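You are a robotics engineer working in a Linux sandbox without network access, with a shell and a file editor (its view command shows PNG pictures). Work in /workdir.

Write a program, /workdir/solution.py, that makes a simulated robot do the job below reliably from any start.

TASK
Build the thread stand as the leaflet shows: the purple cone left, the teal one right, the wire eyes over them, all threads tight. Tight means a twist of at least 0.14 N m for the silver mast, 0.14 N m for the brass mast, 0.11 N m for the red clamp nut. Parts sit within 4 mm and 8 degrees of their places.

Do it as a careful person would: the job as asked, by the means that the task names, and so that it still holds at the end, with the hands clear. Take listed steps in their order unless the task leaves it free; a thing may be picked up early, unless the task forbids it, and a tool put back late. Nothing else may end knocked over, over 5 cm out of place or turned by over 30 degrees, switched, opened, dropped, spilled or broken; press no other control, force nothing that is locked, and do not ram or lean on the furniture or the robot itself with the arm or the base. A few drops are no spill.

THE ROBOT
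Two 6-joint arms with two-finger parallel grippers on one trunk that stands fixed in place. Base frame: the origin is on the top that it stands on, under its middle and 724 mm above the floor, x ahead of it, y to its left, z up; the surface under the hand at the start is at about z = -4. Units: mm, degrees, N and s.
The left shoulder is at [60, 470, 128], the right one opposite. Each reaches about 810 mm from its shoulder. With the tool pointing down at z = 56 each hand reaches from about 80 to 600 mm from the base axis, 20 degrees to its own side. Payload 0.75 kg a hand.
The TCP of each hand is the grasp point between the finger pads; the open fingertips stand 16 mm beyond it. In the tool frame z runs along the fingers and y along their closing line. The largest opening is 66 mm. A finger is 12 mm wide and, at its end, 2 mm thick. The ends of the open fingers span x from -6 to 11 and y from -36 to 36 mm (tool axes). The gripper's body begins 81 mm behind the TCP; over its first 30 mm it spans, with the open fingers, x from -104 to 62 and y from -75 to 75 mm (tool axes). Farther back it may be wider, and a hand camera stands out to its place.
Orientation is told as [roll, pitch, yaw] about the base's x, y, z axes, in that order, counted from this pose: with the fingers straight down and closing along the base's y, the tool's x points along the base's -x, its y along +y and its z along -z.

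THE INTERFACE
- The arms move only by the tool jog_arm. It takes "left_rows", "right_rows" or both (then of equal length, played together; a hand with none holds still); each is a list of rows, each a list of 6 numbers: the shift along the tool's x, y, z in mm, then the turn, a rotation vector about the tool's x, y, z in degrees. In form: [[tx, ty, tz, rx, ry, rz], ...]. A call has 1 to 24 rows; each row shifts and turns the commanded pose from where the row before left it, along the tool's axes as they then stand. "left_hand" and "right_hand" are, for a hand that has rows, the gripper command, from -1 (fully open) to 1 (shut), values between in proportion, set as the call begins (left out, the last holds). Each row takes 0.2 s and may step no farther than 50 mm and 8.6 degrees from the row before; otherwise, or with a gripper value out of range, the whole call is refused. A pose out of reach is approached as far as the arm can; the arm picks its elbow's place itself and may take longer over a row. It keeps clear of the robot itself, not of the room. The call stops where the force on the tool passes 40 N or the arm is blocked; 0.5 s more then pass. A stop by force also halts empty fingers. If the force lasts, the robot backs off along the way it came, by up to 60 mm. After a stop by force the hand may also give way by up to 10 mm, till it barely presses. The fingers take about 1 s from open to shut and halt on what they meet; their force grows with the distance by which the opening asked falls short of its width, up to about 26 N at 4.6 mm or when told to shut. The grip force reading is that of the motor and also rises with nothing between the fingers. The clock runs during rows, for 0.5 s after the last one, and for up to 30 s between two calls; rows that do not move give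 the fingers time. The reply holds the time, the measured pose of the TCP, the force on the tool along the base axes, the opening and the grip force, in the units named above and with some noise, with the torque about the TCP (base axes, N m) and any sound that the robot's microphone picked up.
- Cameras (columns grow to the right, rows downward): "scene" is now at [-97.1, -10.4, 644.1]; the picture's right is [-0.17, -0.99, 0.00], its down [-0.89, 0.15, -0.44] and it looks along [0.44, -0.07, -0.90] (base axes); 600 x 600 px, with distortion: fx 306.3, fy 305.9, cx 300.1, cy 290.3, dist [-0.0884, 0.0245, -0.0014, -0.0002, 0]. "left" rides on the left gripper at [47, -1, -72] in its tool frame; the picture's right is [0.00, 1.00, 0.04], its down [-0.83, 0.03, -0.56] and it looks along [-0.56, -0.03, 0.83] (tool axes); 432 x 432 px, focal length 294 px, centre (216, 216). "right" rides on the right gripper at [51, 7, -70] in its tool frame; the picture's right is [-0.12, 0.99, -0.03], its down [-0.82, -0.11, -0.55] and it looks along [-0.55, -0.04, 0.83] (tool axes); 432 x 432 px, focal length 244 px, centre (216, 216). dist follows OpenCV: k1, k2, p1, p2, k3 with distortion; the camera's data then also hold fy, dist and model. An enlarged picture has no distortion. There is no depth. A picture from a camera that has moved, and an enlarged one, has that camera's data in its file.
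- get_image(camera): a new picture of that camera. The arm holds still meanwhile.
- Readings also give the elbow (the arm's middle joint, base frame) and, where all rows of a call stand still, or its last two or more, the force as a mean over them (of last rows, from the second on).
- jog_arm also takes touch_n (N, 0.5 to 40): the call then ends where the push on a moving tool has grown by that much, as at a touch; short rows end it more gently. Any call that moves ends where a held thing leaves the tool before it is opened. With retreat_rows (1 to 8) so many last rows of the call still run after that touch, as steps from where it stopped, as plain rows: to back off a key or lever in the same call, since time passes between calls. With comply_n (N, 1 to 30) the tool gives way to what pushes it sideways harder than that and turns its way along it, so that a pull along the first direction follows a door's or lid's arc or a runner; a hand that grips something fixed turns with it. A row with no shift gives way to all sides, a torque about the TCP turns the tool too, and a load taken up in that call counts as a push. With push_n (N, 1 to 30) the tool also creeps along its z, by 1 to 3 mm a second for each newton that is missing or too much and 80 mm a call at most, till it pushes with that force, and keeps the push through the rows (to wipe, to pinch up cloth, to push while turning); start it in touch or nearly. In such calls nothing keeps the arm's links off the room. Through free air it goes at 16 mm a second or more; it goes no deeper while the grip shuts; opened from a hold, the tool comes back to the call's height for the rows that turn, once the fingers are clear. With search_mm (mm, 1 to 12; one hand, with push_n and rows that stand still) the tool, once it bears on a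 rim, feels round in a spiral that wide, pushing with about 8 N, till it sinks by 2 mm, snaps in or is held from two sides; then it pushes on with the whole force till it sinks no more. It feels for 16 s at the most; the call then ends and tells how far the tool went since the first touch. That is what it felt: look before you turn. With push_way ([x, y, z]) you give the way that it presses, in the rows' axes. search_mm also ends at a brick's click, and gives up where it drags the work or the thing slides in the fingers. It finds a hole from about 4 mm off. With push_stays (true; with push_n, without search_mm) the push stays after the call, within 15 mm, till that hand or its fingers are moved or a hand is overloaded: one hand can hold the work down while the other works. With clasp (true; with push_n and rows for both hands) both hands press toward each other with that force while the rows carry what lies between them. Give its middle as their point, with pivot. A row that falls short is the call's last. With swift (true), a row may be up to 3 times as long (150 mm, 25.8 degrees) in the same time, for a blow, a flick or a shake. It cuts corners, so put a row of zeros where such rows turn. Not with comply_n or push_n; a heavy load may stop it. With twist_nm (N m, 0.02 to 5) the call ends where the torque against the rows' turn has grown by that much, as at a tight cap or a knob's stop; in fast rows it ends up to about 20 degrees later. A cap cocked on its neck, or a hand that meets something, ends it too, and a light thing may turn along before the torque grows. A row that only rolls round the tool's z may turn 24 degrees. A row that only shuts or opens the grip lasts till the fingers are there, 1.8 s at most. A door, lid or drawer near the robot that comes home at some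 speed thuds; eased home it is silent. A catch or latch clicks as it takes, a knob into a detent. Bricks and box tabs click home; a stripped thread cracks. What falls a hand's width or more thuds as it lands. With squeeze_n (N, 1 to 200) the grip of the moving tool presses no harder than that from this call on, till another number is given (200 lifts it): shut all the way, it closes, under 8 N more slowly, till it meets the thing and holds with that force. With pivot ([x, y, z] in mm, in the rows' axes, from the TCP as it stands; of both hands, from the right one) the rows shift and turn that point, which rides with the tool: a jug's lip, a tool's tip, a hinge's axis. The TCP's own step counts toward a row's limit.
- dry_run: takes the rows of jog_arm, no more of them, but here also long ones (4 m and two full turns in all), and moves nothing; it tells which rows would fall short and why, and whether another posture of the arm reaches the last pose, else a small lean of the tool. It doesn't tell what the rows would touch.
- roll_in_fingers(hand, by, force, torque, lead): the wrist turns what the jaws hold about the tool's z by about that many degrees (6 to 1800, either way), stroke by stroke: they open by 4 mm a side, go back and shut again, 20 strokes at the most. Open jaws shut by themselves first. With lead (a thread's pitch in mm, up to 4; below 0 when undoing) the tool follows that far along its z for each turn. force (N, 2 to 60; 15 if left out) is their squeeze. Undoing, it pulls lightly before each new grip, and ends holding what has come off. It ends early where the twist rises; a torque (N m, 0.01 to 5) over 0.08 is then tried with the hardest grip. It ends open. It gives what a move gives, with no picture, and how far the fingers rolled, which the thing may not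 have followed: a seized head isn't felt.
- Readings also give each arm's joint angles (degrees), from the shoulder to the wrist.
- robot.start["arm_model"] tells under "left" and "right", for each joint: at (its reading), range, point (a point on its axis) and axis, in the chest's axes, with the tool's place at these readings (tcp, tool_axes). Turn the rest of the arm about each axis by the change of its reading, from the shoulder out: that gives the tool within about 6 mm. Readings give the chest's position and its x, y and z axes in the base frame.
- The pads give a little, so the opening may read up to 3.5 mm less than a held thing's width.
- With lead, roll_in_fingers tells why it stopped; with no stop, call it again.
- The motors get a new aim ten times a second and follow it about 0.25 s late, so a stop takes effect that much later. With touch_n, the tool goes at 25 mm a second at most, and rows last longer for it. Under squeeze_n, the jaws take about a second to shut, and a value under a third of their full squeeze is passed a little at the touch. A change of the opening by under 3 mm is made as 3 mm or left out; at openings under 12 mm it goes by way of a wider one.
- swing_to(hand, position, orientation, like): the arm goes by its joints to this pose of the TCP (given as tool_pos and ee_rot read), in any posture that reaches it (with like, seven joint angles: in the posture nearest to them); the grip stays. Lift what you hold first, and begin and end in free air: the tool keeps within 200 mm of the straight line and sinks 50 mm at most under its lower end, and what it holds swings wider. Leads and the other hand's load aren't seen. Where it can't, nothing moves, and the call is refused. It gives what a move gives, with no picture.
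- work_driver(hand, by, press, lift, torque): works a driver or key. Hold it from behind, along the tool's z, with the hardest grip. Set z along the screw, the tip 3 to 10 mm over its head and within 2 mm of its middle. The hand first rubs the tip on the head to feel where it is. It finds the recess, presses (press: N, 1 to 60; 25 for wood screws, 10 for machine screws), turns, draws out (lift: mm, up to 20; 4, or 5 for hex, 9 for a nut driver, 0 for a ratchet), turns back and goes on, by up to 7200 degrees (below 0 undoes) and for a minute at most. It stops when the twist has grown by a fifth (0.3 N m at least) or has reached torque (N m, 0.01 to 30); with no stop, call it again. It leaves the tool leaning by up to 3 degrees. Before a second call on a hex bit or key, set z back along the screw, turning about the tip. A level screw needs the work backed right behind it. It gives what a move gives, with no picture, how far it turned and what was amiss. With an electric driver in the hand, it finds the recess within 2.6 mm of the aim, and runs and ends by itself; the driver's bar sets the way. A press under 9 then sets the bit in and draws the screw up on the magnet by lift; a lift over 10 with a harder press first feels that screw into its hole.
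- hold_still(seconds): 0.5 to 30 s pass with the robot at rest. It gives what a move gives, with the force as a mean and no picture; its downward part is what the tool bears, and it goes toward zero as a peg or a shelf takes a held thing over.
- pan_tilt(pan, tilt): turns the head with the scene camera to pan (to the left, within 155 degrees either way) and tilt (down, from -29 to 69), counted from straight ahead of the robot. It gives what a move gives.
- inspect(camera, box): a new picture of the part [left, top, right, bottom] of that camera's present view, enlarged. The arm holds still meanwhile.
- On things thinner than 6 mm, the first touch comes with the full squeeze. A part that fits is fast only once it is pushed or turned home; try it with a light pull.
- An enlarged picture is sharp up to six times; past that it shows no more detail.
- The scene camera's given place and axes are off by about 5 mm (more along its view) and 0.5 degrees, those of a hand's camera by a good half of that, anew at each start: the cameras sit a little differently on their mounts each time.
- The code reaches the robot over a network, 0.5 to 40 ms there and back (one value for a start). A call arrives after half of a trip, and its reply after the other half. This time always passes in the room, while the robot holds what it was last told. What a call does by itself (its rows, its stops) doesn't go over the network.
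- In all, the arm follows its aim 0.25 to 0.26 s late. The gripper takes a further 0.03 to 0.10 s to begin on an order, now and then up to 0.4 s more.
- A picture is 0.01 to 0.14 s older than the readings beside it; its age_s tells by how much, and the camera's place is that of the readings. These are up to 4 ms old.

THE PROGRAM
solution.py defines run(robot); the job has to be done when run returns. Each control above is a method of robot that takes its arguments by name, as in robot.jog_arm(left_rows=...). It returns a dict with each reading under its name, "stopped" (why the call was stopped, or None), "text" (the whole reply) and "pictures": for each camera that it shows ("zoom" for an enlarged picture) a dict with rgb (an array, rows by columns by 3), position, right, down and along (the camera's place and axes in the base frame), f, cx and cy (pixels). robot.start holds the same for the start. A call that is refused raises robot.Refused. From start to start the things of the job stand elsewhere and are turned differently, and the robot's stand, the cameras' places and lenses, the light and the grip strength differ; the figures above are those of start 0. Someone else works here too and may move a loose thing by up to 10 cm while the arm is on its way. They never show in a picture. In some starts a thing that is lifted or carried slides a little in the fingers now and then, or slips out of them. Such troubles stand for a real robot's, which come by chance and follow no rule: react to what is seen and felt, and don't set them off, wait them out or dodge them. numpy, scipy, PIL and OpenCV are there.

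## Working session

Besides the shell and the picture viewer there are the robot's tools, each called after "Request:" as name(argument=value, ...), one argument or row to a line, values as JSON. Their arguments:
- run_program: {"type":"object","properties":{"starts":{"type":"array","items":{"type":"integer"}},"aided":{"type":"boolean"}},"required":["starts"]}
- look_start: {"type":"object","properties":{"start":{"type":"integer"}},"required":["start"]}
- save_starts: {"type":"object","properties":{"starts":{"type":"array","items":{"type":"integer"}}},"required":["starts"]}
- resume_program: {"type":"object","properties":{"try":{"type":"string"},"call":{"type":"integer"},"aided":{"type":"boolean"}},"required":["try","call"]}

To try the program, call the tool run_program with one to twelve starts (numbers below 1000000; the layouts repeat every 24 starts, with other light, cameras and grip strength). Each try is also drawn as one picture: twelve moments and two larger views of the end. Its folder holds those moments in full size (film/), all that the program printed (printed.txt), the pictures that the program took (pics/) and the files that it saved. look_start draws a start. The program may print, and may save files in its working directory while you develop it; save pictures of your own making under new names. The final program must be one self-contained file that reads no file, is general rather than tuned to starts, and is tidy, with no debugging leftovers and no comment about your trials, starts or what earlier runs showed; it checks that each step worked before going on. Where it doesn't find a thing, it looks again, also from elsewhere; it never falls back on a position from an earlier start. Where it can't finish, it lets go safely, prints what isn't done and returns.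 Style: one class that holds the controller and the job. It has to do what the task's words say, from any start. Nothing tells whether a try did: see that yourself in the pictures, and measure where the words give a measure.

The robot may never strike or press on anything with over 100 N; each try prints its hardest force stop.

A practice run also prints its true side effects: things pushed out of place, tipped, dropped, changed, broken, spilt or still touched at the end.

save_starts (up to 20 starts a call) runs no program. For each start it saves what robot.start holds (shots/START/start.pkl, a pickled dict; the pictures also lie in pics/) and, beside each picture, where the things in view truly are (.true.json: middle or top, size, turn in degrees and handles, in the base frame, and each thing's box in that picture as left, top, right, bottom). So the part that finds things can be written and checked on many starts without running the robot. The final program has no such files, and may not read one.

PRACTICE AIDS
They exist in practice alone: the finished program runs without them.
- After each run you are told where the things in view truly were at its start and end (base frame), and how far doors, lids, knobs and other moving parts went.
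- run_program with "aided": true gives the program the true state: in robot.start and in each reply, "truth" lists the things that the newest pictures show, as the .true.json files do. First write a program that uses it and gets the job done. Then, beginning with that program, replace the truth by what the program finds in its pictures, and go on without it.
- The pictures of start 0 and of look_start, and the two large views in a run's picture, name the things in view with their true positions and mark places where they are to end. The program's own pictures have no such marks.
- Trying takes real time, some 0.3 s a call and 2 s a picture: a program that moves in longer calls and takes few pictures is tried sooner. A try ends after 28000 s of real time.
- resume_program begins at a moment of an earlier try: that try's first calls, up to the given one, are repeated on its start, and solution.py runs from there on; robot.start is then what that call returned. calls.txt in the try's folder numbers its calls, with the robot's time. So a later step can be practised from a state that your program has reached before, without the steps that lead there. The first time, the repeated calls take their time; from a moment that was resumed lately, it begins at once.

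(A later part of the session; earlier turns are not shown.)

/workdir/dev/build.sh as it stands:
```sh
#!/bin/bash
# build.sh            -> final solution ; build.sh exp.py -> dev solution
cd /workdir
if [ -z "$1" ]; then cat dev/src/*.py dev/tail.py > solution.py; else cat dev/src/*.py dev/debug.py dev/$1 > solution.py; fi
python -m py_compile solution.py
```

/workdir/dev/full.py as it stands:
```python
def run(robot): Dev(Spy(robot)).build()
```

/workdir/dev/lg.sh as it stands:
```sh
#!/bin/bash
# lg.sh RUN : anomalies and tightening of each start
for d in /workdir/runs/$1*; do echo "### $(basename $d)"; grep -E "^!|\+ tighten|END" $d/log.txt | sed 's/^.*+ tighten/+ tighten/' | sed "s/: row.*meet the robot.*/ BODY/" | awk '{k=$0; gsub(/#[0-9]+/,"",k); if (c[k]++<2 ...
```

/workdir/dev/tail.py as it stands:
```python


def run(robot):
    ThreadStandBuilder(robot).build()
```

Request:
run_program(
  starts=[128,608,612,632,636,656],
  aided=true,
)

```text
start 128: the program ran to its end; ended at 43 s after 51 calls; force stops 0; side effects: none; picture: runs/050_start128/film.png
truly, at the start (base frame, mm): thread guide bar middle [157.0, 7.0, 9.0], turned 96.0 degrees; wooden spindle middle [112.0, 168.0, 63.0], turned -78.0 degrees; cone saucer middle [188.0, 355.0, 5.0], turned 92.0 degrees; purple serger cone middle [171.0, 235.0, 54.0], turned 137.0 degrees; wooden spindle middle [187.0, -170.0, 63.0], turned -117.0 degrees; cone saucer middle [240.0, -312.0, 8.0], turned -168.0 degrees; teal serger cone middle [371.0, -242.0, 54.0], turned 79.0 degrees; silver mast middle [295.0, 164.0, 62.0], turned -49.0 degrees; brass mast middle [365.0, -120.0, 63.0], turned 122.0 degrees; red clamp nut middle [285.0, -208.0, 12.0], turned 70.0 degrees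; thread stand foot middle [278.0, 27.0, 21.0], turned -78.0 degrees; thread stand parts board middle [234.0, 18.0, 7.0], turned -78.0 degrees; leaflet middle [563.0, -284.0, 124.0], turned -79.0 degrees; iron middle [718.0, 144.0, 228.0], turned -78.0 degrees
truly, at the end (base frame, mm): thread guide bar middle [157.0, 7.0, 9.0], turned 96.0 degrees; wooden spindle middle [112.0, 168.0, 63.0], turned -78.0 degrees; cone saucer middle [188.0, 355.0, 5.0], turned 92.0 degrees; purple serger cone middle [171.0, 235.0, 54.0], turned 137.0 degrees; wooden spindle middle [187.0, -170.0, 63.0], turned -117.0 degrees; cone saucer middle [240.0, -312.0, 8.0], turned -168.0 degrees; teal serger cone middle [371.0, -242.0, 54.0], turned 79.0 degrees; silver mast middle [295.0, 164.0, 62.0], turned -49.0 degrees; brass mast middle [365.0, -120.0, 63.0], turned 122.0 degrees; red clamp nut middle [285.0, -208.0, 12.0], turned 70.0 degrees; orange t-shirt middle [399.0, -628.0, 18.0], its own corners (two of the hem, then the upper outer ends) [[418.0, -632.0, -7.0], [372.0, -582.0, -7.0], [343.0, -552.0, -3.0], [479.0, -685.0, -7.0]], the middle of its top edge [373.0, -516.0, -7.0], 24% lying open; leaflet middle [563.0, -284.0, 124.0], turned -79.0 degrees; thread stand foot middle [278.0, 27.0, 21.0], turned -78.0 degrees

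start 608: the program ran to its end; ended at 43 s after 51 calls; force stops 0; side effects: none; picture: runs/050_start608/film.png
truly, at the start (base frame, mm): thread guide bar middle [157.0, 7.0, 9.0], turned 96.0 degrees; wooden spindle middle [112.0, 168.0, 63.0], turned -78.0 degrees; cone saucer middle [188.0, 355.0, 5.0], turned 92.0 degrees; purple serger cone middle [171.0, 235.0, 54.0], turned 137.0 degrees; wooden spindle middle [187.0, -170.0, 63.0], turned -117.0 degrees; cone saucer middle [240.0, -312.0, 8.0], turned -168.0 degrees; teal serger cone middle [371.0, -242.0, 54.0], turned 79.0 degrees; silver mast middle [295.0, 164.0, 62.0], turned -49.0 degrees; brass mast middle [365.0, -120.0, 63.0], turned 122.0 degrees; red clamp nut middle [285.0, -208.0, 12.0], turned 70.0 degrees; thread stand foot middle [278.0, 27.0, 21.0], turned -78.0 degrees; thread stand parts board middle [234.0, 18.0, 7.0], turned -78.0 degrees; leaflet middle [563.0, -284.0, 124.0], turned -79.0 degrees; iron heat dial middle [721.0, 130.0, 232.0], turned to 0.0 degrees (shut 0.0, open 270.0); iron middle [718.0, 144.0, 228.0], turned -78.0 degrees
truly, at the end (base frame, mm): thread guide bar middle [157.0, 7.0, 9.0], turned 96.0 degrees; wooden spindle middle [112.0, 168.0, 63.0], turned -78.0 degrees; cone saucer middle [188.0, 355.0, 5.0], turned 92.0 degrees; purple serger cone middle [171.0, 235.0, 54.0], turned 137.0 degrees; wooden spindle middle [187.0, -170.0, 63.0], turned -117.0 degrees; cone saucer middle [240.0, -312.0, 8.0], turned -168.0 degrees; teal serger cone middle [371.0, -242.0, 54.0], turned 79.0 degrees; silver mast middle [295.0, 164.0, 62.0], turned -49.0 degrees; brass mast middle [365.0, -120.0, 63.0], turned 122.0 degrees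; red clamp nut middle [285.0, -208.0, 12.0], turned 70.0 degrees; orange t-shirt middle [399.0, -628.0, 18.0], its own corners (two of the hem, then the upper outer ends) [[418.0, -632.0, -7.0], [372.0, -582.0, -7.0], [343.0, -552.0, -3.0], [479.0, -685.0, -7.0]], the middle of its top edge [373.0, -516.0, -7.0], 24% lying open; leaflet middle [563.0, -284.0, 124.0], turned -79.0 degrees; thread stand foot middle [278.0, 27.0, 21.0], turned -78.0 degrees
truly, parts that move: iron heat dial turns from 0 (shut) to 270 (open) degrees: 0 at the start, 0 to 0 on the way, 0 at the end

start 612: the program ran to its end; ended at 43 s after 49 calls; force stops 0; side effects: none; picture: runs/050_start612/film.png
truly, at the start (base frame, mm): thread guide bar middle [131.0, -90.0, 11.0], turned 107.0 degrees; wooden spindle middle [91.0, 132.0, 67.0], turned 71.0 degrees; cone saucer middle [125.0, 257.0, 12.0], turned -48.0 degrees; purple serger cone middle [264.0, 281.0, 58.0], turned -17.0 degrees; wooden spindle middle [154.0, -217.0, 67.0], turned 38.0 degrees; cone saucer middle [208.0, -352.0, 12.0], turned 137.0 degrees; teal serger cone middle [283.0, -226.0, 58.0], turned 94.0 degrees; silver mast middle [279.0, 120.0, 66.0], turned 46.0 degrees; brass mast middle [342.0, -171.0, 66.0], turned -146.0 degrees; red clamp nut middle [209.0, -172.0, 15.0], turned 159.0 degrees; leaflet middle [530.0, -347.0, 126.0], turned -80.0 degrees; thread stand foot middle [255.0, -19.0, 23.0], turned -80.0 degrees; thread stand parts board middle [209.0, -27.0, 10.0], turned -80.0 degrees; orange t-shirt middle [350.0, -678.0, 20.0], its own corners (two of the hem, then the upper outer ends) [[369.0, -683.0, -5.0], [325.0, -631.0, -5.0], [297.0, -600.0, -1.0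], [428.0, -738.0, -5.0]], the middle of its top edge [329.0, -566.0, -5.0], 24% lying open; cream pillowcase middle [766.0, -317.0, 157.0], its own corners [[618.0, -158.0, 154.0], [619.0, -165.0, 156.0], [617.0, -164.0, 157.0], [625.0, -158.0, 158.0]], 28% lying open
truly, at the end (base frame, mm): thread guide bar middle [131.0, -90.0, 11.0], turned 107.0 degrees; wooden spindle middle [91.0, 132.0, 67.0], turned 71.0 degrees; cone saucer middle [125.0, 257.0, 12.0], turned -48.0 degrees; purple serger cone middle [264.0, 281.0, 58.0], turned -17.0 degrees; wooden spindle middle [154.0, -217.0, 67.0], turned 38.0 degrees; cone saucer middle [208.0, -352.0, 12.0], turned 137.0 degrees; teal serger cone middle [283.0, -226.0, 58.0], turned 94.0 degrees; silver mast middle [279.0, 120.0, 66.0], turned 46.0 degrees; brass mast middle [342.0, -171.0, 66.0], turned -146.0 degrees; red clamp nut middle [209.0, -172.0, 15.0], turned 159.0 degrees; leaflet middle [530.0, -347.0, 126.0], turned -80.0 degrees; orange t-shirt middle [350.0, -678.0, 20.0], its own corners (two of the hem, then the upper outer ends) [[369.0, -683.0, -5.0], [325.0, -631.0, -5.0], [297.0, -600.0, -1.0], [428.0, -738.0, -5.0]], the middle of its top edge [329.0, -566.0, -5.0], 24% lying open; thread stand foot middle [255.0, -19.0, 23.0], turned -80.0 degrees

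start 632: the program ran to its end; ended at 49 s after 51 calls; force stops 0; side effects: none; picture: runs/050_start632/film.png
truly, at the start (base frame, mm): thread guide bar middle [157.0, 7.0, 9.0], turned 96.0 degrees; wooden spindle middle [112.0, 168.0, 63.0], turned -78.0 degrees; cone saucer middle [188.0, 355.0, 5.0], turned 92.0 degrees; purple serger cone middle [171.0, 235.0, 54.0], turned 137.0 degrees; wooden spindle middle [187.0, -170.0, 63.0], turned -117.0 degrees; cone saucer middle [240.0, -312.0, 8.0], turned -168.0 degrees; teal serger cone middle [371.0, -242.0, 54.0], turned 79.0 degrees; silver mast middle [295.0, 164.0, 62.0], turned -49.0 degrees; brass mast middle [365.0, -120.0, 63.0], turned 122.0 degrees; red clamp nut middle [285.0, -208.0, 12.0], turned 70.0 degrees; leaflet middle [563.0, -284.0, 124.0], turned -79.0 degrees; thread stand foot middle [278.0, 27.0, 21.0], turned -78.0 degrees; thread stand parts board middle [234.0, 18.0, 7.0], turned -78.0 degrees; iron heat dial middle [721.0, 130.0, 232.0], turned to 0.0 degrees (shut 0.0, open 270.0); iron middle [718.0, 144.0, 228.0], turned -78.0 degrees; cream pillowcase middle [801.0, -252.0, 155.0], its own corners [[647.0, -98.0, 152.0], [649.0, -105.0, 154.0], [647.0, -104.0, 155.0], [654.0, -98.0, 156.0]], 28% lying open
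truly, at the end (base frame, mm): thread guide bar middle [157.0, 7.0, 9.0], turned 96.0 degrees; wooden spindle middle [112.0, 168.0, 63.0], turned -78.0 degrees; cone saucer middle [188.0, 355.0, 5.0], turned 92.0 degrees; purple serger cone middle [171.0, 235.0, 54.0], turned 137.0 degrees; wooden spindle middle [187.0, -170.0, 63.0], turned -117.0 degrees; cone saucer middle [240.0, -312.0, 8.0], turned -168.0 degrees; teal serger cone middle [371.0, -242.0, 54.0], turned 79.0 degrees; silver mast middle [295.0, 164.0, 62.0], turned -49.0 degrees; brass mast middle [365.0, -120.0, 63.0], turned 122.0 degrees; red clamp nut middle [285.0, -208.0, 12.0], turned 70.0 degrees; orange t-shirt middle [399.0, -628.0, 18.0], its own corners (two of the hem, then the upper outer ends) [[418.0, -632.0, -7.0], [372.0, -582.0, -7.0], [343.0, -552.0, -3.0], [479.0, -685.0, -7.0]], the middle of its top edge [373.0, -516.0, -7.0], 24% lying open; leaflet middle [563.0, -284.0, 124.0], turned -79.0 degrees; thread stand foot middle [278.0, 27.0, 21.0], turned -78.0 degrees
truly, parts that move: iron heat dial turns from 0 (shut) to 270 (open) degrees: 0 at the start, 0 to 0 on the way, 0 at the end

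start 636: the program ran to its end; ended at 44 s after 49 calls; force stops 0; side effects: none; picture: runs/050_start636/film.png
truly, at the start (base frame, mm): thread guide bar middle [131.0, -90.0, 11.0], turned 107.0 degrees; wooden spindle middle [91.0, 132.0, 67.0], turned 71.0 degrees; cone saucer middle [125.0, 257.0, 12.0], turned -48.0 degrees; purple serger cone middle [264.0, 281.0, 58.0], turned -17.0 degrees; wooden spindle middle [154.0, -217.0, 67.0], turned 38.0 degrees; cone saucer middle [208.0, -352.0, 12.0], turned 137.0 degrees; teal serger cone middle [283.0, -226.0, 58.0], turned 94.0 degrees; silver mast middle [279.0, 120.0, 66.0], turned 46.0 degrees; brass mast middle [342.0, -171.0, 66.0], turned -146.0 degrees; red clamp nut middle [209.0, -172.0, 15.0], turned 159.0 degrees; leaflet middle [530.0, -347.0, 126.0], turned -80.0 degrees; thread stand foot middle [255.0, -19.0, 23.0], turned -80.0 degrees; thread stand parts board middle [209.0, -27.0, 10.0], turned -80.0 degrees; orange t-shirt middle [350.0, -678.0, 20.0], its own corners (two of the hem, then the upper outer ends) [[369.0, -683.0, -5.0], [325.0, -631.0, -5.0], [297.0, -600.0, -1.0], [428.0, -738.0, -5.0]], the middle of its top edge [329.0, -566.0, -5.0], 24% lying open; cream pillowcase middle [766.0, -317.0, 157.0], its own corners [[618.0, -158.0, 154.0], [619.0, -165.0, 156.0], [617.0, -164.0, 157.0], [625.0, -158.0, 158.0]], 28% lying open; iron heat dial middle [701.0, 68.0, 228.0], turned to 0.0 degrees (shut 0.0, open 270.0)
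truly, at the end (base frame, mm): thread guide bar middle [131.0, -90.0, 11.0], turned 107.0 degrees; wooden spindle middle [91.0, 132.0, 67.0], turned 71.0 degrees; cone saucer middle [125.0, 257.0, 12.0], turned -48.0 degrees; purple serger cone middle [264.0, 281.0, 58.0], turned -17.0 degrees; wooden spindle middle [154.0, -217.0, 67.0], turned 38.0 degrees; cone saucer middle [208.0, -352.0, 12.0], turned 137.0 degrees; teal serger cone middle [283.0, -226.0, 58.0], turned 94.0 degrees; silver mast middle [279.0, 120.0, 66.0], turned 46.0 degrees; brass mast middle [342.0, -171.0, 66.0], turned -146.0 degrees; red clamp nut middle [209.0, -172.0, 15.0], turned 159.0 degrees; leaflet middle [530.0, -347.0, 126.0], turned -80.0 degrees; orange t-shirt middle [350.0, -678.0, 20.0], its own corners (two of the hem, then the upper outer ends) [[369.0, -683.0, -5.0], [325.0, -631.0, -5.0], [297.0, -600.0, -1.0], [428.0, -738.0, -5.0]], the middle of its top edge [329.0, -566.0, -5.0], 24% lying open; thread stand foot middle [255.0, -19.0, 23.0], turned -80.0 degrees; thread stand parts board middle [209.0, -27.0, 10.0], turned -80.0 degrees
truly, parts that move: iron heat dial turns from 0 (shut) to 270 (open) degrees: 0 at the start, 0 to 0 on the way, 0 at the end

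start 656: the program ran to its end; ended at 43 s after 50 calls; force stops 0; side effects: none; picture: runs/050_start656/film.png
truly, at the start (base frame, mm): thread guide bar middle [157.0, 7.0, 9.0], turned 96.0 degrees; wooden spindle middle [112.0, 168.0, 63.0], turned -78.0 degrees; cone saucer middle [188.0, 355.0, 5.0], turned 92.0 degrees; purple serger cone middle [171.0, 235.0, 54.0], turned 137.0 degrees; wooden spindle middle [187.0, -170.0, 63.0], turned -117.0 degrees; cone saucer middle [240.0, -312.0, 8.0], turned -168.0 degrees; teal serger cone middle [371.0, -242.0, 54.0], turned 79.0 degrees; silver mast middle [295.0, 164.0, 62.0], turned -49.0 degrees; brass mast middle [365.0, -120.0, 63.0], turned 122.0 degrees; red clamp nut middle [285.0, -208.0, 12.0], turned 70.0 degrees; thread stand foot middle [278.0, 27.0, 21.0], turned -78.0 degrees; leaflet middle [563.0, -284.0, 124.0], turned -79.0 degrees; thread stand parts board middle [234.0, 18.0, 7.0], turned -78.0 degrees; iron middle [718.0, 144.0, 228.0], turned -78.0 degrees; cream pillowcase middle [801.0, -252.0, 155.0], its own corners [[647.0, -98.0, 152.0], [649.0, -105.0, 154.0], [647.0, -104.0, 155.0], [654.0, -98.0, 156.0]], 28% lying open; ironing board middle [784.0, -158.0, -290.0], turned -78.0 degrees
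truly, at the end (base frame, mm): thread guide bar middle [157.0, 7.0, 9.0], turned 96.0 degrees; wooden spindle middle [112.0, 168.0, 63.0], turned -78.0 degrees; cone saucer middle [188.0, 355.0, 5.0], turned 92.0 degrees; purple serger cone middle [171.0, 235.0, 54.0], turned 137.0 degrees; wooden spindle middle [187.0, -170.0, 63.0], turned -117.0 degrees; cone saucer middle [240.0, -312.0, 8.0], turned -168.0 degrees; teal serger cone middle [371.0, -242.0, 54.0], turned 79.0 degrees; silver mast middle [295.0, 164.0, 62.0], turned -49.0 degrees; brass mast middle [365.0, -120.0, 63.0], turned 122.0 degrees; red clamp nut middle [285.0, -208.0, 12.0], turned 70.0 degrees; orange t-shirt middle [399.0, -628.0, 18.0], its own corners (two of the hem, then the upper outer ends) [[418.0, -632.0, -7.0], [372.0, -582.0, -7.0], [343.0, -552.0, -3.0], [479.0, -685.0, -7.0]], the middle of its top edge [373.0, -516.0, -7.0], 24% lying open; leaflet middle [563.0, -284.0, 124.0], turned -79.0 degrees; thread stand foot middle [278.0, 27.0, 21.0], turned -78.0 degrees
```

```bash
cd /workdir; for d in runs/050*; do echo "$(basename $d) $(grep -E '^(EX|CMP|NOPEG)' $d/log.txt | tr '\n' ';' | tr -s ' ')"; done
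```

```text
050_start128 EX bra [ 99. -162.] 86% y68 g15;EX sil [ 85. 152.] 5% y0 g96;EX sil [ 86. -156.] 51% y57 g26;EX sil [ 91. 129.] 81% y0 g99;CMP sil 68 bra 82 spi 82 spi 78 sau 85 sau 64 con 96 con 94 bar 90 nut 82;EX sil [ 91. 129.] 79% y0 g100;NOPEG True 1;
050_start608 EX bra [ 98. -162.] 84% y63 g14;EX sil [ 87. 151.] 7% y0 g95;EX sil [ 82. -154.] 41% y54 g34;EX sil [ 91. 129.] 77% y0 g100;CMP sil 68 bra 79 spi 88 spi 80 sau 82 sau 65 con 95 con 94 bar 88 nut 73;EX sil [ 91. 129.] 76% y0 g100;NOPEG True 0;
050_start612 EX bra [ 103. -161.] 85% y65 g13;EX sil [ 86. 151.] 7% y0 g94;EX sil [ 88. -152.] 40% y57 g27;EX sil [ 92. 129.] 77% y0 g100;CMP sil 72 bra 79 spi 85 spi 80 sau 72 sau 64 con 94 con 95 bar 87 nut 74;EX sil [ 93. 129.] 79% y0 g99;NOPEG True 1;
050_start632 EX bra [ 99. -162.] 83% y68 g16;EX sil [ 86. 152.] 7% y0 g95;EX sil [ 82. -153.] 36% y54 g29;EX sil [ 91. 129.] 73% y0 g99;CMP sil 71 bra 83 spi 87 spi 80 sau 80 sau 64 con 97 con 96 bar 91 nut 74;EX sil [ 91. 129.] 75% y0 g99;NOPEG True 0;
050_start636 EX bra [ 103. -161.] 84% y59 g19;EX sil [ 84. 150.] 7% y0 g95;EX sil [ 88. -152.] 40% y54 g30;EX sil [ 92. 129.] 83% y0 g100;CMP sil 66 bra 81 spi 79 spi 72 sau 76 sau 69 con 93 con 94 bar 82 nut 72;EX sil [ 92. 129.] 83% y0 g100;NOPEG True 1;
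050_start656 EX bra [ 99. -162.] 83% y53 g17;EX sil [ 84. 151.] 7% y0 g95;EX sil [ 82. -153.] 40% y50 g34;EX sil [ 91. 129.] 80% y0 g100;CMP sil 72 bra 79 spi 82 spi 79 sau 66 sau 85 con 97 con 91 bar 92 nut 77;EX sil [ 91. 129.] 79% y0 g100;NOPEG True 0;
```

```bash
cd /workdir; dev/build.sh full.py
```

```text
(no output)
```

Request:
run_program(
  starts=[128,136,122,130,132,134],
)

```text
start 128: the program ran to its end; ended at 1572 s after 1424 calls; force stops 0; side effects: none; picture: runs/051_start128/film.png
truly, at the start (base frame, mm): thread guide bar middle [157.0, 7.0, 9.0], turned 96.0 degrees; wooden spindle middle [112.0, 168.0, 63.0], turned -78.0 degrees; cone saucer middle [188.0, 355.0, 5.0], turned 92.0 degrees; purple serger cone middle [171.0, 235.0, 54.0], turned 137.0 degrees; wooden spindle middle [187.0, -170.0, 63.0], turned -117.0 degrees; cone saucer middle [240.0, -312.0, 8.0], turned -168.0 degrees; teal serger cone middle [371.0, -242.0, 54.0], turned 79.0 degrees; silver mast middle [295.0, 164.0, 62.0], turned -49.0 degrees; brass mast middle [365.0, -120.0, 63.0], turned 122.0 degrees; red clamp nut middle [285.0, -208.0, 12.0], turned 70.0 degrees; thread stand foot middle [278.0, 27.0, 21.0], turned -78.0 degrees; thread stand parts board middle [234.0, 18.0, 7.0], turned -78.0 degrees; leaflet middle [563.0, -284.0, 124.0], turned -79.0 degrees; iron middle [718.0, 144.0, 228.0], turned -78.0 degrees
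truly, at the end (base frame, mm): thread guide bar middle [294.0, 30.0, 224.0], turned -78.0 degrees; cone saucer middle [250.0, 84.0, 45.0], turned -80.0 degrees; purple serger cone middle [250.0, 84.0, 92.0], turned 123.0 degrees; wooden spindle middle [268.0, -31.0, 79.0], turned -80.0 degrees; cone saucer middle [268.0, -31.0, 45.0], turned -58.0 degrees; teal serger cone middle [267.0, -31.0, 92.0], turned 138.0 degrees; silver mast middle [321.0, 37.0, 77.0], turned -104.0 degrees; brass mast middle [321.0, 37.0, 182.0], turned 89.0 degrees; red clamp nut middle [321.0, 37.0, 239.0], turned -100.0 degrees; orange t-shirt middle [399.0, -628.0, 18.0], its own corners (two of the hem, then the upper outer ends) [[418.0, -632.0, -7.0], [372.0, -582.0, -7.0], [343.0, -552.0, -3.0], [479.0, -685.0, -7.0]], the middle of its top edge [373.0, -516.0, -7.0], 24% lying open; leaflet middle [563.0, -284.0, 124.0], turned -79.0 degrees; thread stand foot middle [285.0, 31.0, 21.0], turned -80.0 degrees
truly, parts that move: iron heat dial turns from 0 (shut) to 270 (open) degrees: 0 at the start, 0 to 0 on the way, 0 at the end

start 136: the program ran to its end; ended at 1565 s after 1497 calls; force stops 0; side effects: none; picture: runs/051_start136/film.png
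truly, at the start (base frame, mm): thread guide bar middle [142.0, -56.0, 13.0], turned 96.0 degrees; wooden spindle middle [101.0, 112.0, 65.0], turned 19.0 degrees; cone saucer middle [19.0, 194.0, 9.0], turned 175.0 degrees; purple serger cone middle [187.0, 296.0, 45.0], turned 122.0 degrees; wooden spindle middle [182.0, -211.0, 65.0], turned -42.0 degrees; cone saucer middle [192.0, -380.0, 3.0], turned 29.0 degrees; teal serger cone middle [339.0, -278.0, 57.0], turned 112.0 degrees; silver mast middle [280.0, 110.0, 64.0], turned 150.0 degrees; brass mast middle [316.0, -188.0, 65.0], turned -4.0 degrees; red clamp nut middle [99.0, 75.0, 16.0], turned 143.0 degrees; thread stand foot middle [256.0, -29.0, 24.0], turned -80.0 degrees; thread stand parts board middle [213.0, -37.0, 11.0], turned -80.0 degrees; leaflet middle [520.0, -347.0, 129.0], turned -80.0 degrees; iron heat dial middle [704.0, 57.0, 235.0], turned to 0.0 degrees (shut 0.0, open 270.0); iron middle [701.0, 72.0, 232.0], turned -80.0 degrees; cream pillowcase middle [770.0, -327.0, 159.0], its own corners [[621.0, -168.0, 156.0], [623.0, -175.0, 158.0], [621.0, -174.0, 160.0], [628.0, -168.0, 161.0]], 28% lying open
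truly, at the end (base frame, mm): thread guide bar middle [267.0, -26.0, 221.0], turned -79.0 degrees; wooden spindle middle [223.0, 23.0, 80.0], turned 25.0 degrees; cone saucer middle [223.0, 23.0, 47.0], turned -98.0 degrees; purple serger cone middle [223.0, 24.0, 94.0], turned 104.0 degrees; cone saucer middle [244.0, -85.0, 47.0], turned -164.0 degrees; teal serger cone middle [244.0, -86.0, 94.0], turned 177.0 degrees; silver mast middle [293.0, -20.0, 79.0], turned -38.0 degrees; brass mast middle [293.0, -20.0, 180.0], turned -176.0 degrees; red clamp nut middle [293.0, -20.0, 235.0], turned -128.0 degrees; leaflet middle [520.0, -347.0, 129.0], turned -80.0 degrees; orange t-shirt middle [354.0, -689.0, 22.0], its own corners (two of the hem, then the upper outer ends) [[372.0, -693.0, -2.0], [329.0, -642.0, -2.0], [301.0, -610.0, 2.0], [432.0, -748.0, -3.0]], the middle of its top edge [332.0, -576.0, -2.0], 24% lying open; thread stand foot middle [259.0, -27.0, 24.0], turned -79.0 degrees; thread stand parts board middle [213.0, -37.0, 11.0], turned -80.0 degrees
truly, parts that move: iron heat dial turns from 0 (shut) to 270 (open) degrees: 0 at the start, 0 to 0 on the way, 0 at the end

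start 122: the program ran to its end; ended at 1390 s after 1278 calls; force stops 0; side effects: none; picture: runs/051_start122/film.png
truly, at the start (base frame, mm): thread guide bar middle [141.0, -95.0, 15.0], turned 102.0 degrees; wooden spindle middle [75.0, 82.0, 71.0], turned 73.0 degrees; cone saucer middle [187.0, 259.0, 15.0], turned -147.0 degrees; purple serger cone middle [195.0, 72.0, 62.0], turned 121.0 degrees; wooden spindle middle [185.0, -268.0, 71.0], turned 128.0 degrees; cone saucer middle [202.0, -330.0, 16.0], turned 50.0 degrees; teal serger cone middle [377.0, -313.0, 62.0], turned -160.0 degrees; silver mast middle [294.0, 89.0, 70.0], turned 43.0 degrees; brass mast middle [344.0, -186.0, 71.0], turned 105.0 degrees; red clamp nut middle [313.0, -358.0, 18.0], turned 90.0 degrees; thread stand foot middle [274.0, -61.0, 27.0], turned -76.0 degrees; thread stand parts board middle [228.0, -73.0, 13.0], turned -76.0 degrees; leaflet middle [555.0, -347.0, 130.0], turned -75.0 degrees; iron heat dial middle [712.0, 54.0, 231.0], turned to 0.0 degrees (shut 0.0, open 270.0); iron middle [709.0, 67.0, 228.0], turned -76.0 degrees; orange t-shirt middle [411.0, -714.0, 23.0], its own corners (two of the hem, then the upper outer ends) [[430.0, -717.0, -2.0], [383.0, -669.0, -2.0], [353.0, -639.0, 2.0], [493.0, -768.0, -2.0]], the middle of its top edge [383.0, -603.0, -1.0], 24% lying open
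truly, at the end (base frame, mm): thread guide bar middle [283.0, -60.0, 237.0], turned -75.0 degrees; wooden spindle middle [233.0, -11.0, 87.0], turned 86.0 degrees; cone saucer middle [234.0, -11.0, 52.0], turned 167.0 degrees; purple serger cone middle [232.0, -11.0, 101.0], turned 118.0 degrees; wooden spindle middle [262.0, -126.0, 87.0], turned 168.0 degrees; cone saucer middle [262.0, -127.0, 52.0], turned 49.0 degrees; teal serger cone middle [261.0, -126.0, 101.0], turned -83.0 degrees; silver mast middle [310.0, -54.0, 85.0], turned -55.0 degrees; brass mast middle [310.0, -54.0, 194.0], turned 22.0 degrees; red clamp nut middle [310.0, -54.0, 253.0], turned 4.0 degrees; leaflet middle [555.0, -347.0, 130.0], turned -75.0 degrees; thread stand foot middle [274.0, -62.0, 27.0], turned -77.0 degrees; thread stand parts board middle [229.0, -73.0, 13.0], turned -76.0 degrees; orange t-shirt middle [411.0, -714.0, 23.0], its own corners (two of the hem, then the upper outer ends) [[430.0, -717.0, -2.0], [383.0, -669.0, -2.0], [353.0, -639.0, 2.0], [493.0, -768.0, -2.0]], the middle of its top edge [383.0, -603.0, -1.0], 24% lying open
truly, parts that move: iron heat dial turns from 0 (shut) to 270 (open) degrees: 0 at the start, 0 to 0 on the way, 0 at the end
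Mishap: the clamp nut is not where it was.

start 130: the program ran to its end; ended at 1471 s after 1349 calls; force stops 0; side effects: none; picture: runs/051_start130/film.png
truly, at the start (base frame, mm): thread guide bar middle [140.0, -131.0, 7.0], turned -88.0 degrees; wooden spindle middle [130.0, 85.0, 59.0], turned -163.0 degrees; cone saucer middle [352.0, 219.0, 3.0], turned 75.0 degrees; purple serger cone middle [230.0, 212.0, 51.0], turned -137.0 degrees; wooden spindle middle [165.0, -226.0, 59.0], turned 72.0 degrees; cone saucer middle [228.0, -311.0, 8.0], turned 116.0 degrees; teal serger cone middle [311.0, -446.0, 9.0], turned 2.0 degrees; silver mast middle [306.0, 119.0, 58.0], turned 173.0 degrees; brass mast middle [344.0, -180.0, 59.0], turned -105.0 degrees; red clamp nut middle [216.0, -246.0, 10.0], turned 150.0 degrees; leaflet middle [521.0, -432.0, 123.0], turned -84.0 degrees; orange t-shirt middle [321.0, -711.0, 16.0], its own corners (two of the hem, then the upper outer ends) [[339.0, -717.0, -9.0], [300.0, -663.0, -9.0], [274.0, -629.0, -5.0], [394.0, -777.0, -9.0]], the middle of its top edge [309.0, -597.0, -8.0], 24% lying open; cream pillowcase middle [764.0, -384.0, 153.0], its own corners [[628.0, -213.0, 150.0], [629.0, -220.0, 152.0], [627.0, -219.0, 154.0], [635.0, -214.0, 155.0]], 28% lying open
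truly, at the end (base frame, mm): thread guide bar middle [298.0, -42.0, 215.0], turned -74.0 degrees; cone saucer middle [250.0, 2.0, 41.0], turned 12.0 degrees; purple serger cone middle [251.0, 2.0, 88.0], turned -156.0 degrees; cone saucer middle [279.0, -105.0, 41.0], turned 92.0 degrees; teal serger cone middle [281.0, -105.0, 88.0], turned 125.0 degrees; silver mast middle [323.0, -35.0, 73.0], turned -134.0 degrees; brass mast middle [323.0, -35.0, 174.0], turned -20.0 degrees; red clamp nut middle [323.0, -35.0, 230.0], turned -100.0 degrees; leaflet middle [521.0, -432.0, 123.0], turned -84.0 degrees; orange t-shirt middle [321.0, -711.0, 15.0], its own corners (two of the hem, then the upper outer ends) [[339.0, -717.0, -9.0], [300.0, -663.0, -9.0], [274.0, -629.0, -4.0], [394.0, -777.0, -9.0]], the middle of its top edge [310.0, -593.0, -8.0], 24% lying open; thread stand foot middle [290.0, -44.0, 18.0], turned -74.0 degrees; thread stand parts board middle [231.0, -51.0, 5.0], turned -84.0 degrees
truly, parts that move: iron heat dial turns from 0 (shut) to 270 (open) degrees: 0 at the start, 0 to 0 on the way, 0 at the end
Mishap: the guide bar is not where it was.

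start 132: the program ran to its end; ended at 1491 s after 1382 calls; force stops 0; side effects: none; picture: runs/051_start132/film.png
truly, at the start (base frame, mm): thread guide bar middle [131.0, -90.0, 11.0], turned 107.0 degrees; wooden spindle middle [91.0, 132.0, 67.0], turned 71.0 degrees; cone saucer middle [125.0, 257.0, 12.0], turned -48.0 degrees; purple serger cone middle [264.0, 281.0, 58.0], turned -17.0 degrees; wooden spindle middle [154.0, -217.0, 67.0], turned 38.0 degrees; cone saucer middle [208.0, -352.0, 12.0], turned 137.0 degrees; teal serger cone middle [283.0, -226.0, 58.0], turned 94.0 degrees; silver mast middle [279.0, 120.0, 66.0], turned 46.0 degrees; brass mast middle [342.0, -171.0, 66.0], turned -146.0 degrees; red clamp nut middle [209.0, -172.0, 15.0], turned 159.0 degrees; thread stand foot middle [255.0, -19.0, 23.0], turned -80.0 degrees; thread stand parts board middle [209.0, -27.0, 10.0], turned -80.0 degrees; leaflet middle [530.0, -347.0, 126.0], turned -80.0 degrees; orange t-shirt middle [350.0, -678.0, 20.0], its own corners (two of the hem, then the upper outer ends) [[369.0, -683.0, -5.0], [325.0, -631.0, -5.0], [297.0, -600.0, -1.0], [428.0, -738.0, -5.0]], the middle of its top edge [329.0, -566.0, -5.0], 24% lying open; iron heat dial middle [701.0, 68.0, 228.0], turned to 0.0 degrees (shut 0.0, open 270.0); iron middle [698.0, 81.0, 225.0], turned -80.0 degrees
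truly, at the end (base frame, mm): thread guide bar middle [264.0, -18.0, 232.0], turned -79.0 degrees; cone saucer middle [219.0, 35.0, 48.0], turned -32.0 degrees; purple serger cone middle [219.0, 33.0, 97.0], turned -60.0 degrees; cone saucer middle [239.0, -82.0, 48.0], turned 72.0 degrees; teal serger cone middle [239.0, -81.0, 97.0], turned 151.0 degrees; silver mast middle [292.0, -12.0, 81.0], turned 40.0 degrees; brass mast middle [292.0, -12.0, 188.0], turned -169.0 degrees; red clamp nut middle [292.0, -12.0, 247.0], turned 135.0 degrees; leaflet middle [530.0, -347.0, 126.0], turned -80.0 degrees; orange t-shirt middle [350.0, -678.0, 20.0], its own corners (two of the hem, then the upper outer ends) [[369.0, -683.0, -5.0], [325.0, -631.0, -5.0], [297.0, -600.0, -1.0], [428.0, -738.0, -5.0]], the middle of its top edge [329.0, -566.0, -5.0], 24% lying open; thread stand foot middle [256.0, -19.0, 23.0], turned -80.0 degrees
truly, parts that move: iron heat dial turns from 0 (shut) to 270 (open) degrees: 0 at the start, 0 to 0 on the way, 0 at the end

start 134: the program ran to its end; ended at 1351 s after 1317 calls; force stops 0; side effects: none; picture: runs/051_start134/film.png
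truly, at the start (base frame, mm): thread guide bar middle [151.0, -106.0, 13.0], turned 105.0 degrees; wooden spindle middle [114.0, 75.0, 68.0], turned -101.0 degrees; cone saucer middle [59.0, 185.0, 14.0], turned -22.0 degrees; purple serger cone middle [341.0, -287.0, 58.0], turned -105.0 degrees; wooden spindle middle [190.0, -266.0, 68.0], turned -101.0 degrees; cone saucer middle [265.0, -299.0, 14.0], turned -10.0 degrees; teal serger cone middle [228.0, 166.0, 58.0], turned -71.0 degrees; silver mast middle [315.0, 81.0, 66.0], turned -113.0 degrees; brass mast middle [356.0, -209.0, 67.0], turned -103.0 degrees; red clamp nut middle [149.0, -278.0, 16.0], turned 30.0 degrees; leaflet middle [556.0, -374.0, 128.0], turned -77.0 degrees; thread stand foot middle [282.0, -67.0, 24.0], turned -77.0 degrees; thread stand parts board middle [237.0, -77.0, 11.0], turned -77.0 degrees; iron heat dial middle [724.0, 38.0, 228.0], turned to 0.0 degrees (shut 0.0, open 270.0); iron middle [721.0, 52.0, 225.0], turned -77.0 degrees; cream pillowcase middle [805.0, -344.0, 158.0], its own corners [[651.0, -191.0, 155.0], [652.0, -198.0, 157.0], [650.0, -197.0, 159.0], [657.0, -191.0, 160.0]], 28% lying open
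truly, at the end (base frame, mm): thread guide bar middle [292.0, -65.0, 231.0], turned -76.0 degrees; wooden spindle middle [244.0, -15.0, 83.0], turned -97.0 degrees; cone saucer middle [245.0, -15.0, 49.0], turned -45.0 degrees; purple serger cone middle [245.0, -15.0, 97.0], turned -32.0 degrees; wooden spindle middle [272.0, -129.0, 83.0], turned -150.0 degrees; cone saucer middle [272.0, -129.0, 49.0], turned -46.0 degrees; teal serger cone middle [273.0, -129.0, 97.0], turned -97.0 degrees; silver mast middle [319.0, -58.0, 82.0], turned 29.0 degrees; brass mast middle [319.0, -58.0, 188.0], turned 82.0 degrees; red clamp nut middle [319.0, -58.0, 246.0], turned 147.0 degrees; leaflet middle [556.0, -374.0, 128.0], turned -77.0 degrees; thread stand parts board middle [237.0, -76.0, 11.0], turned -77.0 degrees; thread stand foot middle [284.0, -66.0, 24.0], turned -77.0 degrees; orange t-shirt middle [404.0, -722.0, 21.0], its own corners (two of the hem, then the upper outer ends) [[423.0, -726.0, -4.0], [377.0, -676.0, -3.0], [348.0, -645.0, 1.0], [484.0, -778.0, -4.0]], the middle of its top edge [378.0, -610.0, -3.0], 24% lying open
truly, parts that move: iron heat dial turns from 0 (shut) to 270 (open) degrees: 0 at the start, 0 to 0 on the way, 0 at the end
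```

```bash
cd /workdir; dev/lg.sh 051 150 16; for d in runs/051*; do echo "$(basename $d): $(grep -oE 'skew -?[0-9.]+|\+ tighten clamp nut (True|False) n [0-9]+|\+ arc clamp nut (left|right) tilt [0-9]+' $d/log.txt | sed -E 's/skew //; s/\+ tighten clamp nut (True|False) n ([0-9]+)/T(\1,\2)/; s/\+ arc clamp nut (left|right) tilt /\1/' | tr '\n' ' ')"; done
```

```text
### 051_start122
+ tighten silver mast True n 36 w [22.2 22.2 22.2 22.6 23.4] T [10  9  9 33 24] median 0
+ tighten brass mast True n 38 w [23.  22.6 22.6 22.6 23.4] T [-4  9 17 38 31] median 2
!  #515 track spindle 69->75% [-0.4 -1.8 -5.5 -0.1  0.3  2.4]
!  #618 track spindle 85->94% [ 0.3 -0.5  0.5 -0.5 -0.3 -0. ]
!  #967 weak clamp nut 0%
!  #970 find clamp nut right False 61% [  13. -285.    9.] lean 0 was [  13. -285.    9.]
!! #970 the clamp nut is not where it was ['mount', 'grasp', 'reach_in']
!  #989 find clamp nut scene True 79% [ -51. -257.    9.] lean 1 
+ tighten clamp nut True n 29 w [24.5 24.5 24.5 24.6 25.3] T [ 3  9 22 32 29] median 8
== END [] t=1386
### 051_start128
+ tighten silver mast True n 40 w [21.6 21.6 21.8 22.1 22.8] T [ 5  9 12 28 24] median 2
+ tighten brass mast True n 32 w [21.8 21.8 21.9 22.8 23.2] T [14 23 35 21 17] median 2
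!  #1189 skew 2.9 86%
!  #1193 skew 2.8 84%
+ tighten clamp nut False n 30 w [23.6 24.  22.9 21.8 20.8] T [22 24  0  6 12] median 7
!  #1209 skew 2.7 86%
!  #1251 skew 2.1 85%
!  #1277 skew 2.2 86%
!  #1293 skew 2.0 86%
+ tighten clamp nut False n 6 w [23.6 23.8 24.  22.3 21.3] T [26 23 10 10 11] median 10
+ tighten clamp nut False n 6 w [23.6 23.6 23.4 22.1 20.4] T [24 25  4 10  4] median 7
+ tighten clamp nut True n 4 w [24.  23.6 23.8 24.3] T [-5 16 27 20] median 17
== END [] t=1569
### 051_start130
+ tighten silver mast True n 29 w [22.4 22.1 21.6 20.8 21.3] T [29 16  3  3 43] median 5
!  #485 track foot 14->78% [14.1  4.9  0.  -0.   0.  14.4]
+ tighten brass mast False n 37 w [21.9 21.9 20.5 20.5  0. ] T [30 16 16 21  4] median 7
+ tighten brass mast True n 2 w [21.1 21.3] T [16 46] median 31
!  #980 weak guide bar 8%
!  #987 find guide bar right False 49% [-100.  -72.    6.] lean 0 was [-100.  -72.    6.]
!! #987 the guide bar is not where it was ['mount', 'grasp', 'reach_in']
!  #1006 find guide bar scene True 91% [-62. -75.   6.] lean 0 
+ tighten clamp nut True n 20 w [22.7 22.7 22.7 23.  23.5] T [ 8 17 22 24 33] median 7
== END [] t=1467
### 051_start132
+ tighten silver mast True n 25 w [23.5 23.5 23.3 22.3 22.1] T [20 21 14  0 45] median 5
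+ tighten brass mast True n 41 w [23.8 23.8 23.  22.1 22.6] T [17  8 -7  5 51] median 5
!  #808 track teal cone 75->91% [-0.7 -0.2  0.6 -1.2  2.5 -1.9]
!  #815 track spindle 58->92% [ 0.4  1.2 -2.2  2.  -1.3  0.4]
+ tighten clamp nut True n 31 w [24.  24.  24.  24.2 24.7] T [ 6 12 21 29 33] median 6
== END [] t=1488
### 051_start134
!  #98 track silver mast 42->81% [ 0.3  0.1 -8.   0.1 -0.3  3.8]
+ tighten silver mast True n 31 w [21.9 21.9 21.9 22.6 23.4] T [21 17 25 36 15] median 0
!  #290 track brass mast 36->86% [ -1.    0.7 -20.    0.9   1.2  -2.8]
+ tighten brass mast True n 36 w [22.  21.9 22.  22.6 23.4] T [17 18 20 34 28] median 4
!  #571 track spindle 88->94% [-0.   0.6  0.5  0.7 -0.1  0.6]
+ tighten clamp nut True n 33 w [24.7 23.9 23.8 23.9 24.5] T [ 4  4 27 30 32] median 9
== END [] t=1347
### 051_start136
+ tighten silver mast True n 29 w [20.7 20.7 20.7 20.7 21.1] T [ 0 13 29 37 46] median 0
+ tighten brass mast True n 55 w [21.8 21.4 21.1 21.8 22.2] T [12  4 34 39 29] median 5
!  #806 track saucer 10->79% [ 0.3  0.6 -7.3  4.1 -1.4  1.2]
+ tighten clamp nut True n 32 w [24.2 23.  22.6 22.6 22.6] T [15  3 14 28 35] median 8
== END [] t=1562
051_start122: -0.3 right10 -0.2 right10 -0.2 -0.2 -0.3 -0.5 T(True,29) -0.4 -0.5 
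051_start128: -0.1 left10 -0.9 left10 -0.9 -0.9 2.9 2.8 T(False,30) 2.7 2.1 left10 2.2 2.0 1.5 T(False,6) 1.5 left10 1.5 1.5 1.3 T(False,6) 1.4 left10 1.5 1.3 T(True,4) 1.3 1.2 
051_start130: -0.0 right10 0.2 right10 0.2 -1.0 -1.0 T(True,20) -0.9 -0.9 
051_start132: -0.2 right20 -0.0 right20 -0.0 -0.0 -0.4 -0.8 T(True,31) -0.6 -0.6 
051_start134: 0.1 right10 0.1 right10 0.1 0.2 0.1 -0.0 -0.1 -0.7 T(True,33) -0.6 -0.6 
051_start136: 0.1 right10 0.2 right10 0.2 -0.3 -1.3 T(True,32) -1.3 -1.3 
```

```bash
cd /workdir; awk '/== tighten #11[0-9][0-9]/{s=1} s' runs/051_start128/log.txt | grep -v "^$" | cut -c1-420 | head -48; ls runs/051_start128 | grep -E "look_1[12]" | tr '\n' ' '
```

```text
== tighten #1112 t=1304 cpu=132
  #1117 look boa 82%/156 bra 92%/210 sau 70%/98 con 87%/185 bar 88%/849 nut 82%/448 | arms 0.4 0.0
+ arc clamp nut left tilt 10 deg 180.0
  #1129 look boa 95%/241 foo 97%/75 sil 80%/175 bra 86%/334 con 89%/266 con 92%/194 bar 85%/1012 nut 71%/274 | arms 0.3 0.3
+ #1129 skew -0.9 85%
 w24.4 T2 F11, w24.4 T6 F10, w24.4 T0 F10, w24.3 T5 F9, w24.3 T7 F8, w24.3 T7 F9, w24.1 T10 F7, w24.1 T10 F6, w24.1 T7 F7, w24.1 T7 F8, w24.1 T7 F8, w24.1 T4 F6, w24.0 T8 F9, w24.0 T10 F7, w24.0 T6 F9, w24.0 T6 F9, w23.8 T6 F9, w23.8 T4 F9, w23.8 T8 F7, w23.8 T7 F8, w23.8 T5 F6, w23.8 T8 F8, w23.8 T7 F9, w23.8 T11 F8,  #1172 look boa 94%/242 foo 98%/75 sil 78%/176 bra 86%/336 con 88%/268 con 92%/193 bar 85%/992 nut 6
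+ #1172 skew -0.9 85%
  settle [4.1 3.4 4.  3.8 3.2 5.2 2.8 1.6 5.2 3.2 2.3 1.7]
 w23.6 T7 F10, w23.6 T22 F9,  #1189 look boa 94%/240 foo 98%/78 sil 75%/178 bra 83%/333 con 89%/226 con 91%/201 bar 86%/1070 d2 nut 71%/181 | arms 0.8 0.3
!  #1189 skew 2.9 86%
 w24.0 T23 F9,  #1193 look boa 92%/242 foo 97%/77 sil 73%/175 bra 85%/334 con 89%/209 con 92%/225 bar 84%/1057 d2 nut 65%/165 | arms 0.4 0.4
!  #1193 skew 2.8 84%
 w22.9 T0 F8, w21.8 T5 F7, w20.8 T11 F8,
  #1203 look boa 82%/226 foo 74%/638 sil 80%/270 bra 88%/225 sau 72%/388 sau 82%/255 con 88%/410 con 88%/606 bar 88%/411 nut 77%/173 | arms 0.6 0.7
  #1206 look bra 90%/213 con 95%/69 bar 91%/1100 nut 77%/451 | arms 0.2 0.1
+ #1206 STAND clamp nut at [-0.1  0.1  0.6] tilt [-0.3  0.9] foot [48.9  2.1  0. ] 77%
+ tighten clamp nut False n 30 w [23.6 24.  22.9 21.8 20.8] T [22 24  0  6 12] median 7
  #1209 look boa 81%/223 foo 96%/63 sil 78%/154 bra 85%/269 con 88%/180 con 91%/294 bar 86%/925 d2 nut 75%/246 | arms 0.1 0.2
!  #1209 skew 2.7 86%
+ plan guide bar left tilt 12 cost 2.4
  #1215 look boa 80%/445 foo 94%/117 sil 88%/131 bra 91%/139 sau 60%/92 con 95%/302 con 87%/293 bar 88%/822 nut 79%/313 | arms 0.2 0.1
  settle [4.  3.5 3.5 3.3]
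  settle [3.3 2.2 3.2 3.2 3.  2.2 2.  1.8 1.8 3.  1.8]
  settle [2.3 2.2 2.3 2.2 2.2 2.  1.9 1.9 1.8 1.6]
  #1245 look boa 87%/316 foo 73%/670 sil 79%/247 bra 87%/203 sau 75%/349 sau 80%/295 con 89%/574 con 86%/544 bar 89%/361 d1 | arms 0.7 0.3
  #1248 look boa 86%/304 foo 73%/676 sil 76%/248 bra 88%/172 sau 75%/348 sau 81%/293 con 89%/571 con 88%/542 bar 89%/297 | arms 0.4 0.1
+ #1248 FOOT [49.   2.2  0. ]
  #1251 look boa 84%/259 foo 94%/69 sil 81%/128 bra 88%/248 con 89%/251 con 87%/262 bar 85%/961 d1 nut 77%/317 | arms 0.1 0.2
!  #1251 skew 2.1 85%
== tighten #1251 t=1428 cpu=141
  #1256 look boa 84%/170 bra 93%/197 sau 68%/97 con 89%/186 bar 94%/842 nut 81%/460 | arms 0.3 0.0
+ arc clamp nut left tilt 10 deg 180.0
  #1277 look boa 95%/241 foo 98%/75 sil 77%/178 bra 87%/339 con 88%/269 con 93%/197 bar 86%/1005 d2 nut 74%/264 | arms 0.3 0.3
!  #1277 skew 2.2 86%
 w23.6 T5 F5, w23.6 T26 F7,  #1293 look boa 91%/240 foo 98%/78 sil 80%/177 bra 86%/337 con 89%/227 con 92%/197 bar 86%/1072 d1 nut 66%/166 | arms 0.1 0.3
!  #1293 skew 2.0 86%
 w23.8 T23 F10,  #1297 look boa 92%/239 foo 98%/78 sil 75%/177 bra 87%/336 con 88%/213 con 93%/228 bar 86%/1048 d1 nut 67%/145 | arms 0.3 0.3
+ #1297 skew 1.5 86%
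 w24.0 T10 F7, w22.3 T9 F7, w21.3 T10 F4,
  #1307 look boa 84%/223 foo 74%/642 sil 78%/280 bra 86%/238 sau 74%/385 sau 82%/253 con 88%/412 con 88%/608 bar 85%/443 nut 85%/166 | arms 0.4 0.3
  #1310 look bra 92%/223 bar 90%/1110 nut 77%/484 | arms 0.1 0.1
+ #1310 STAND clamp nut at [-0.1  0.1  0.6] tilt [-0.7  0.9] foot [49.   2.1 -0. ] 77%
+ tighten clamp nut False n 6 w [23.6 23.8 24.  22.3 21.3] T [26 23 10 10 11] median 10
  #1313 look boa 86%/220 foo 95%/66 sil 78%/157 bra 87%/279 con 87%/183 con 91%/297 bar 84%/942 d1 nut 71%/274 | arms 0.1 0.1
+ #1313 skew 1.5 84%
== tighten #1313 t=1482 cpu=146
  #1318 look boa 82%/156 bra 91%/193 sau 70%/95 con 89%/186 bar 94%/839 nut 82%/466 | arms 0.2 0.0
+ arc clamp nut left tilt 10 deg 195.0
look_1106.jpg look_1109.jpg look_1112.jpg look_1117.jpg look_1129.jpg look_1172.jpg look_1189.jpg look_1193.jpg look_1203.jpg look_1206.jpg look_1209.jpg look_1215.jpg look_1245.jpg look_1248.jpg look_1251.jpg look_1256.jpg look_1277.jpg look_1293.jpg look_1297.jpg 
```

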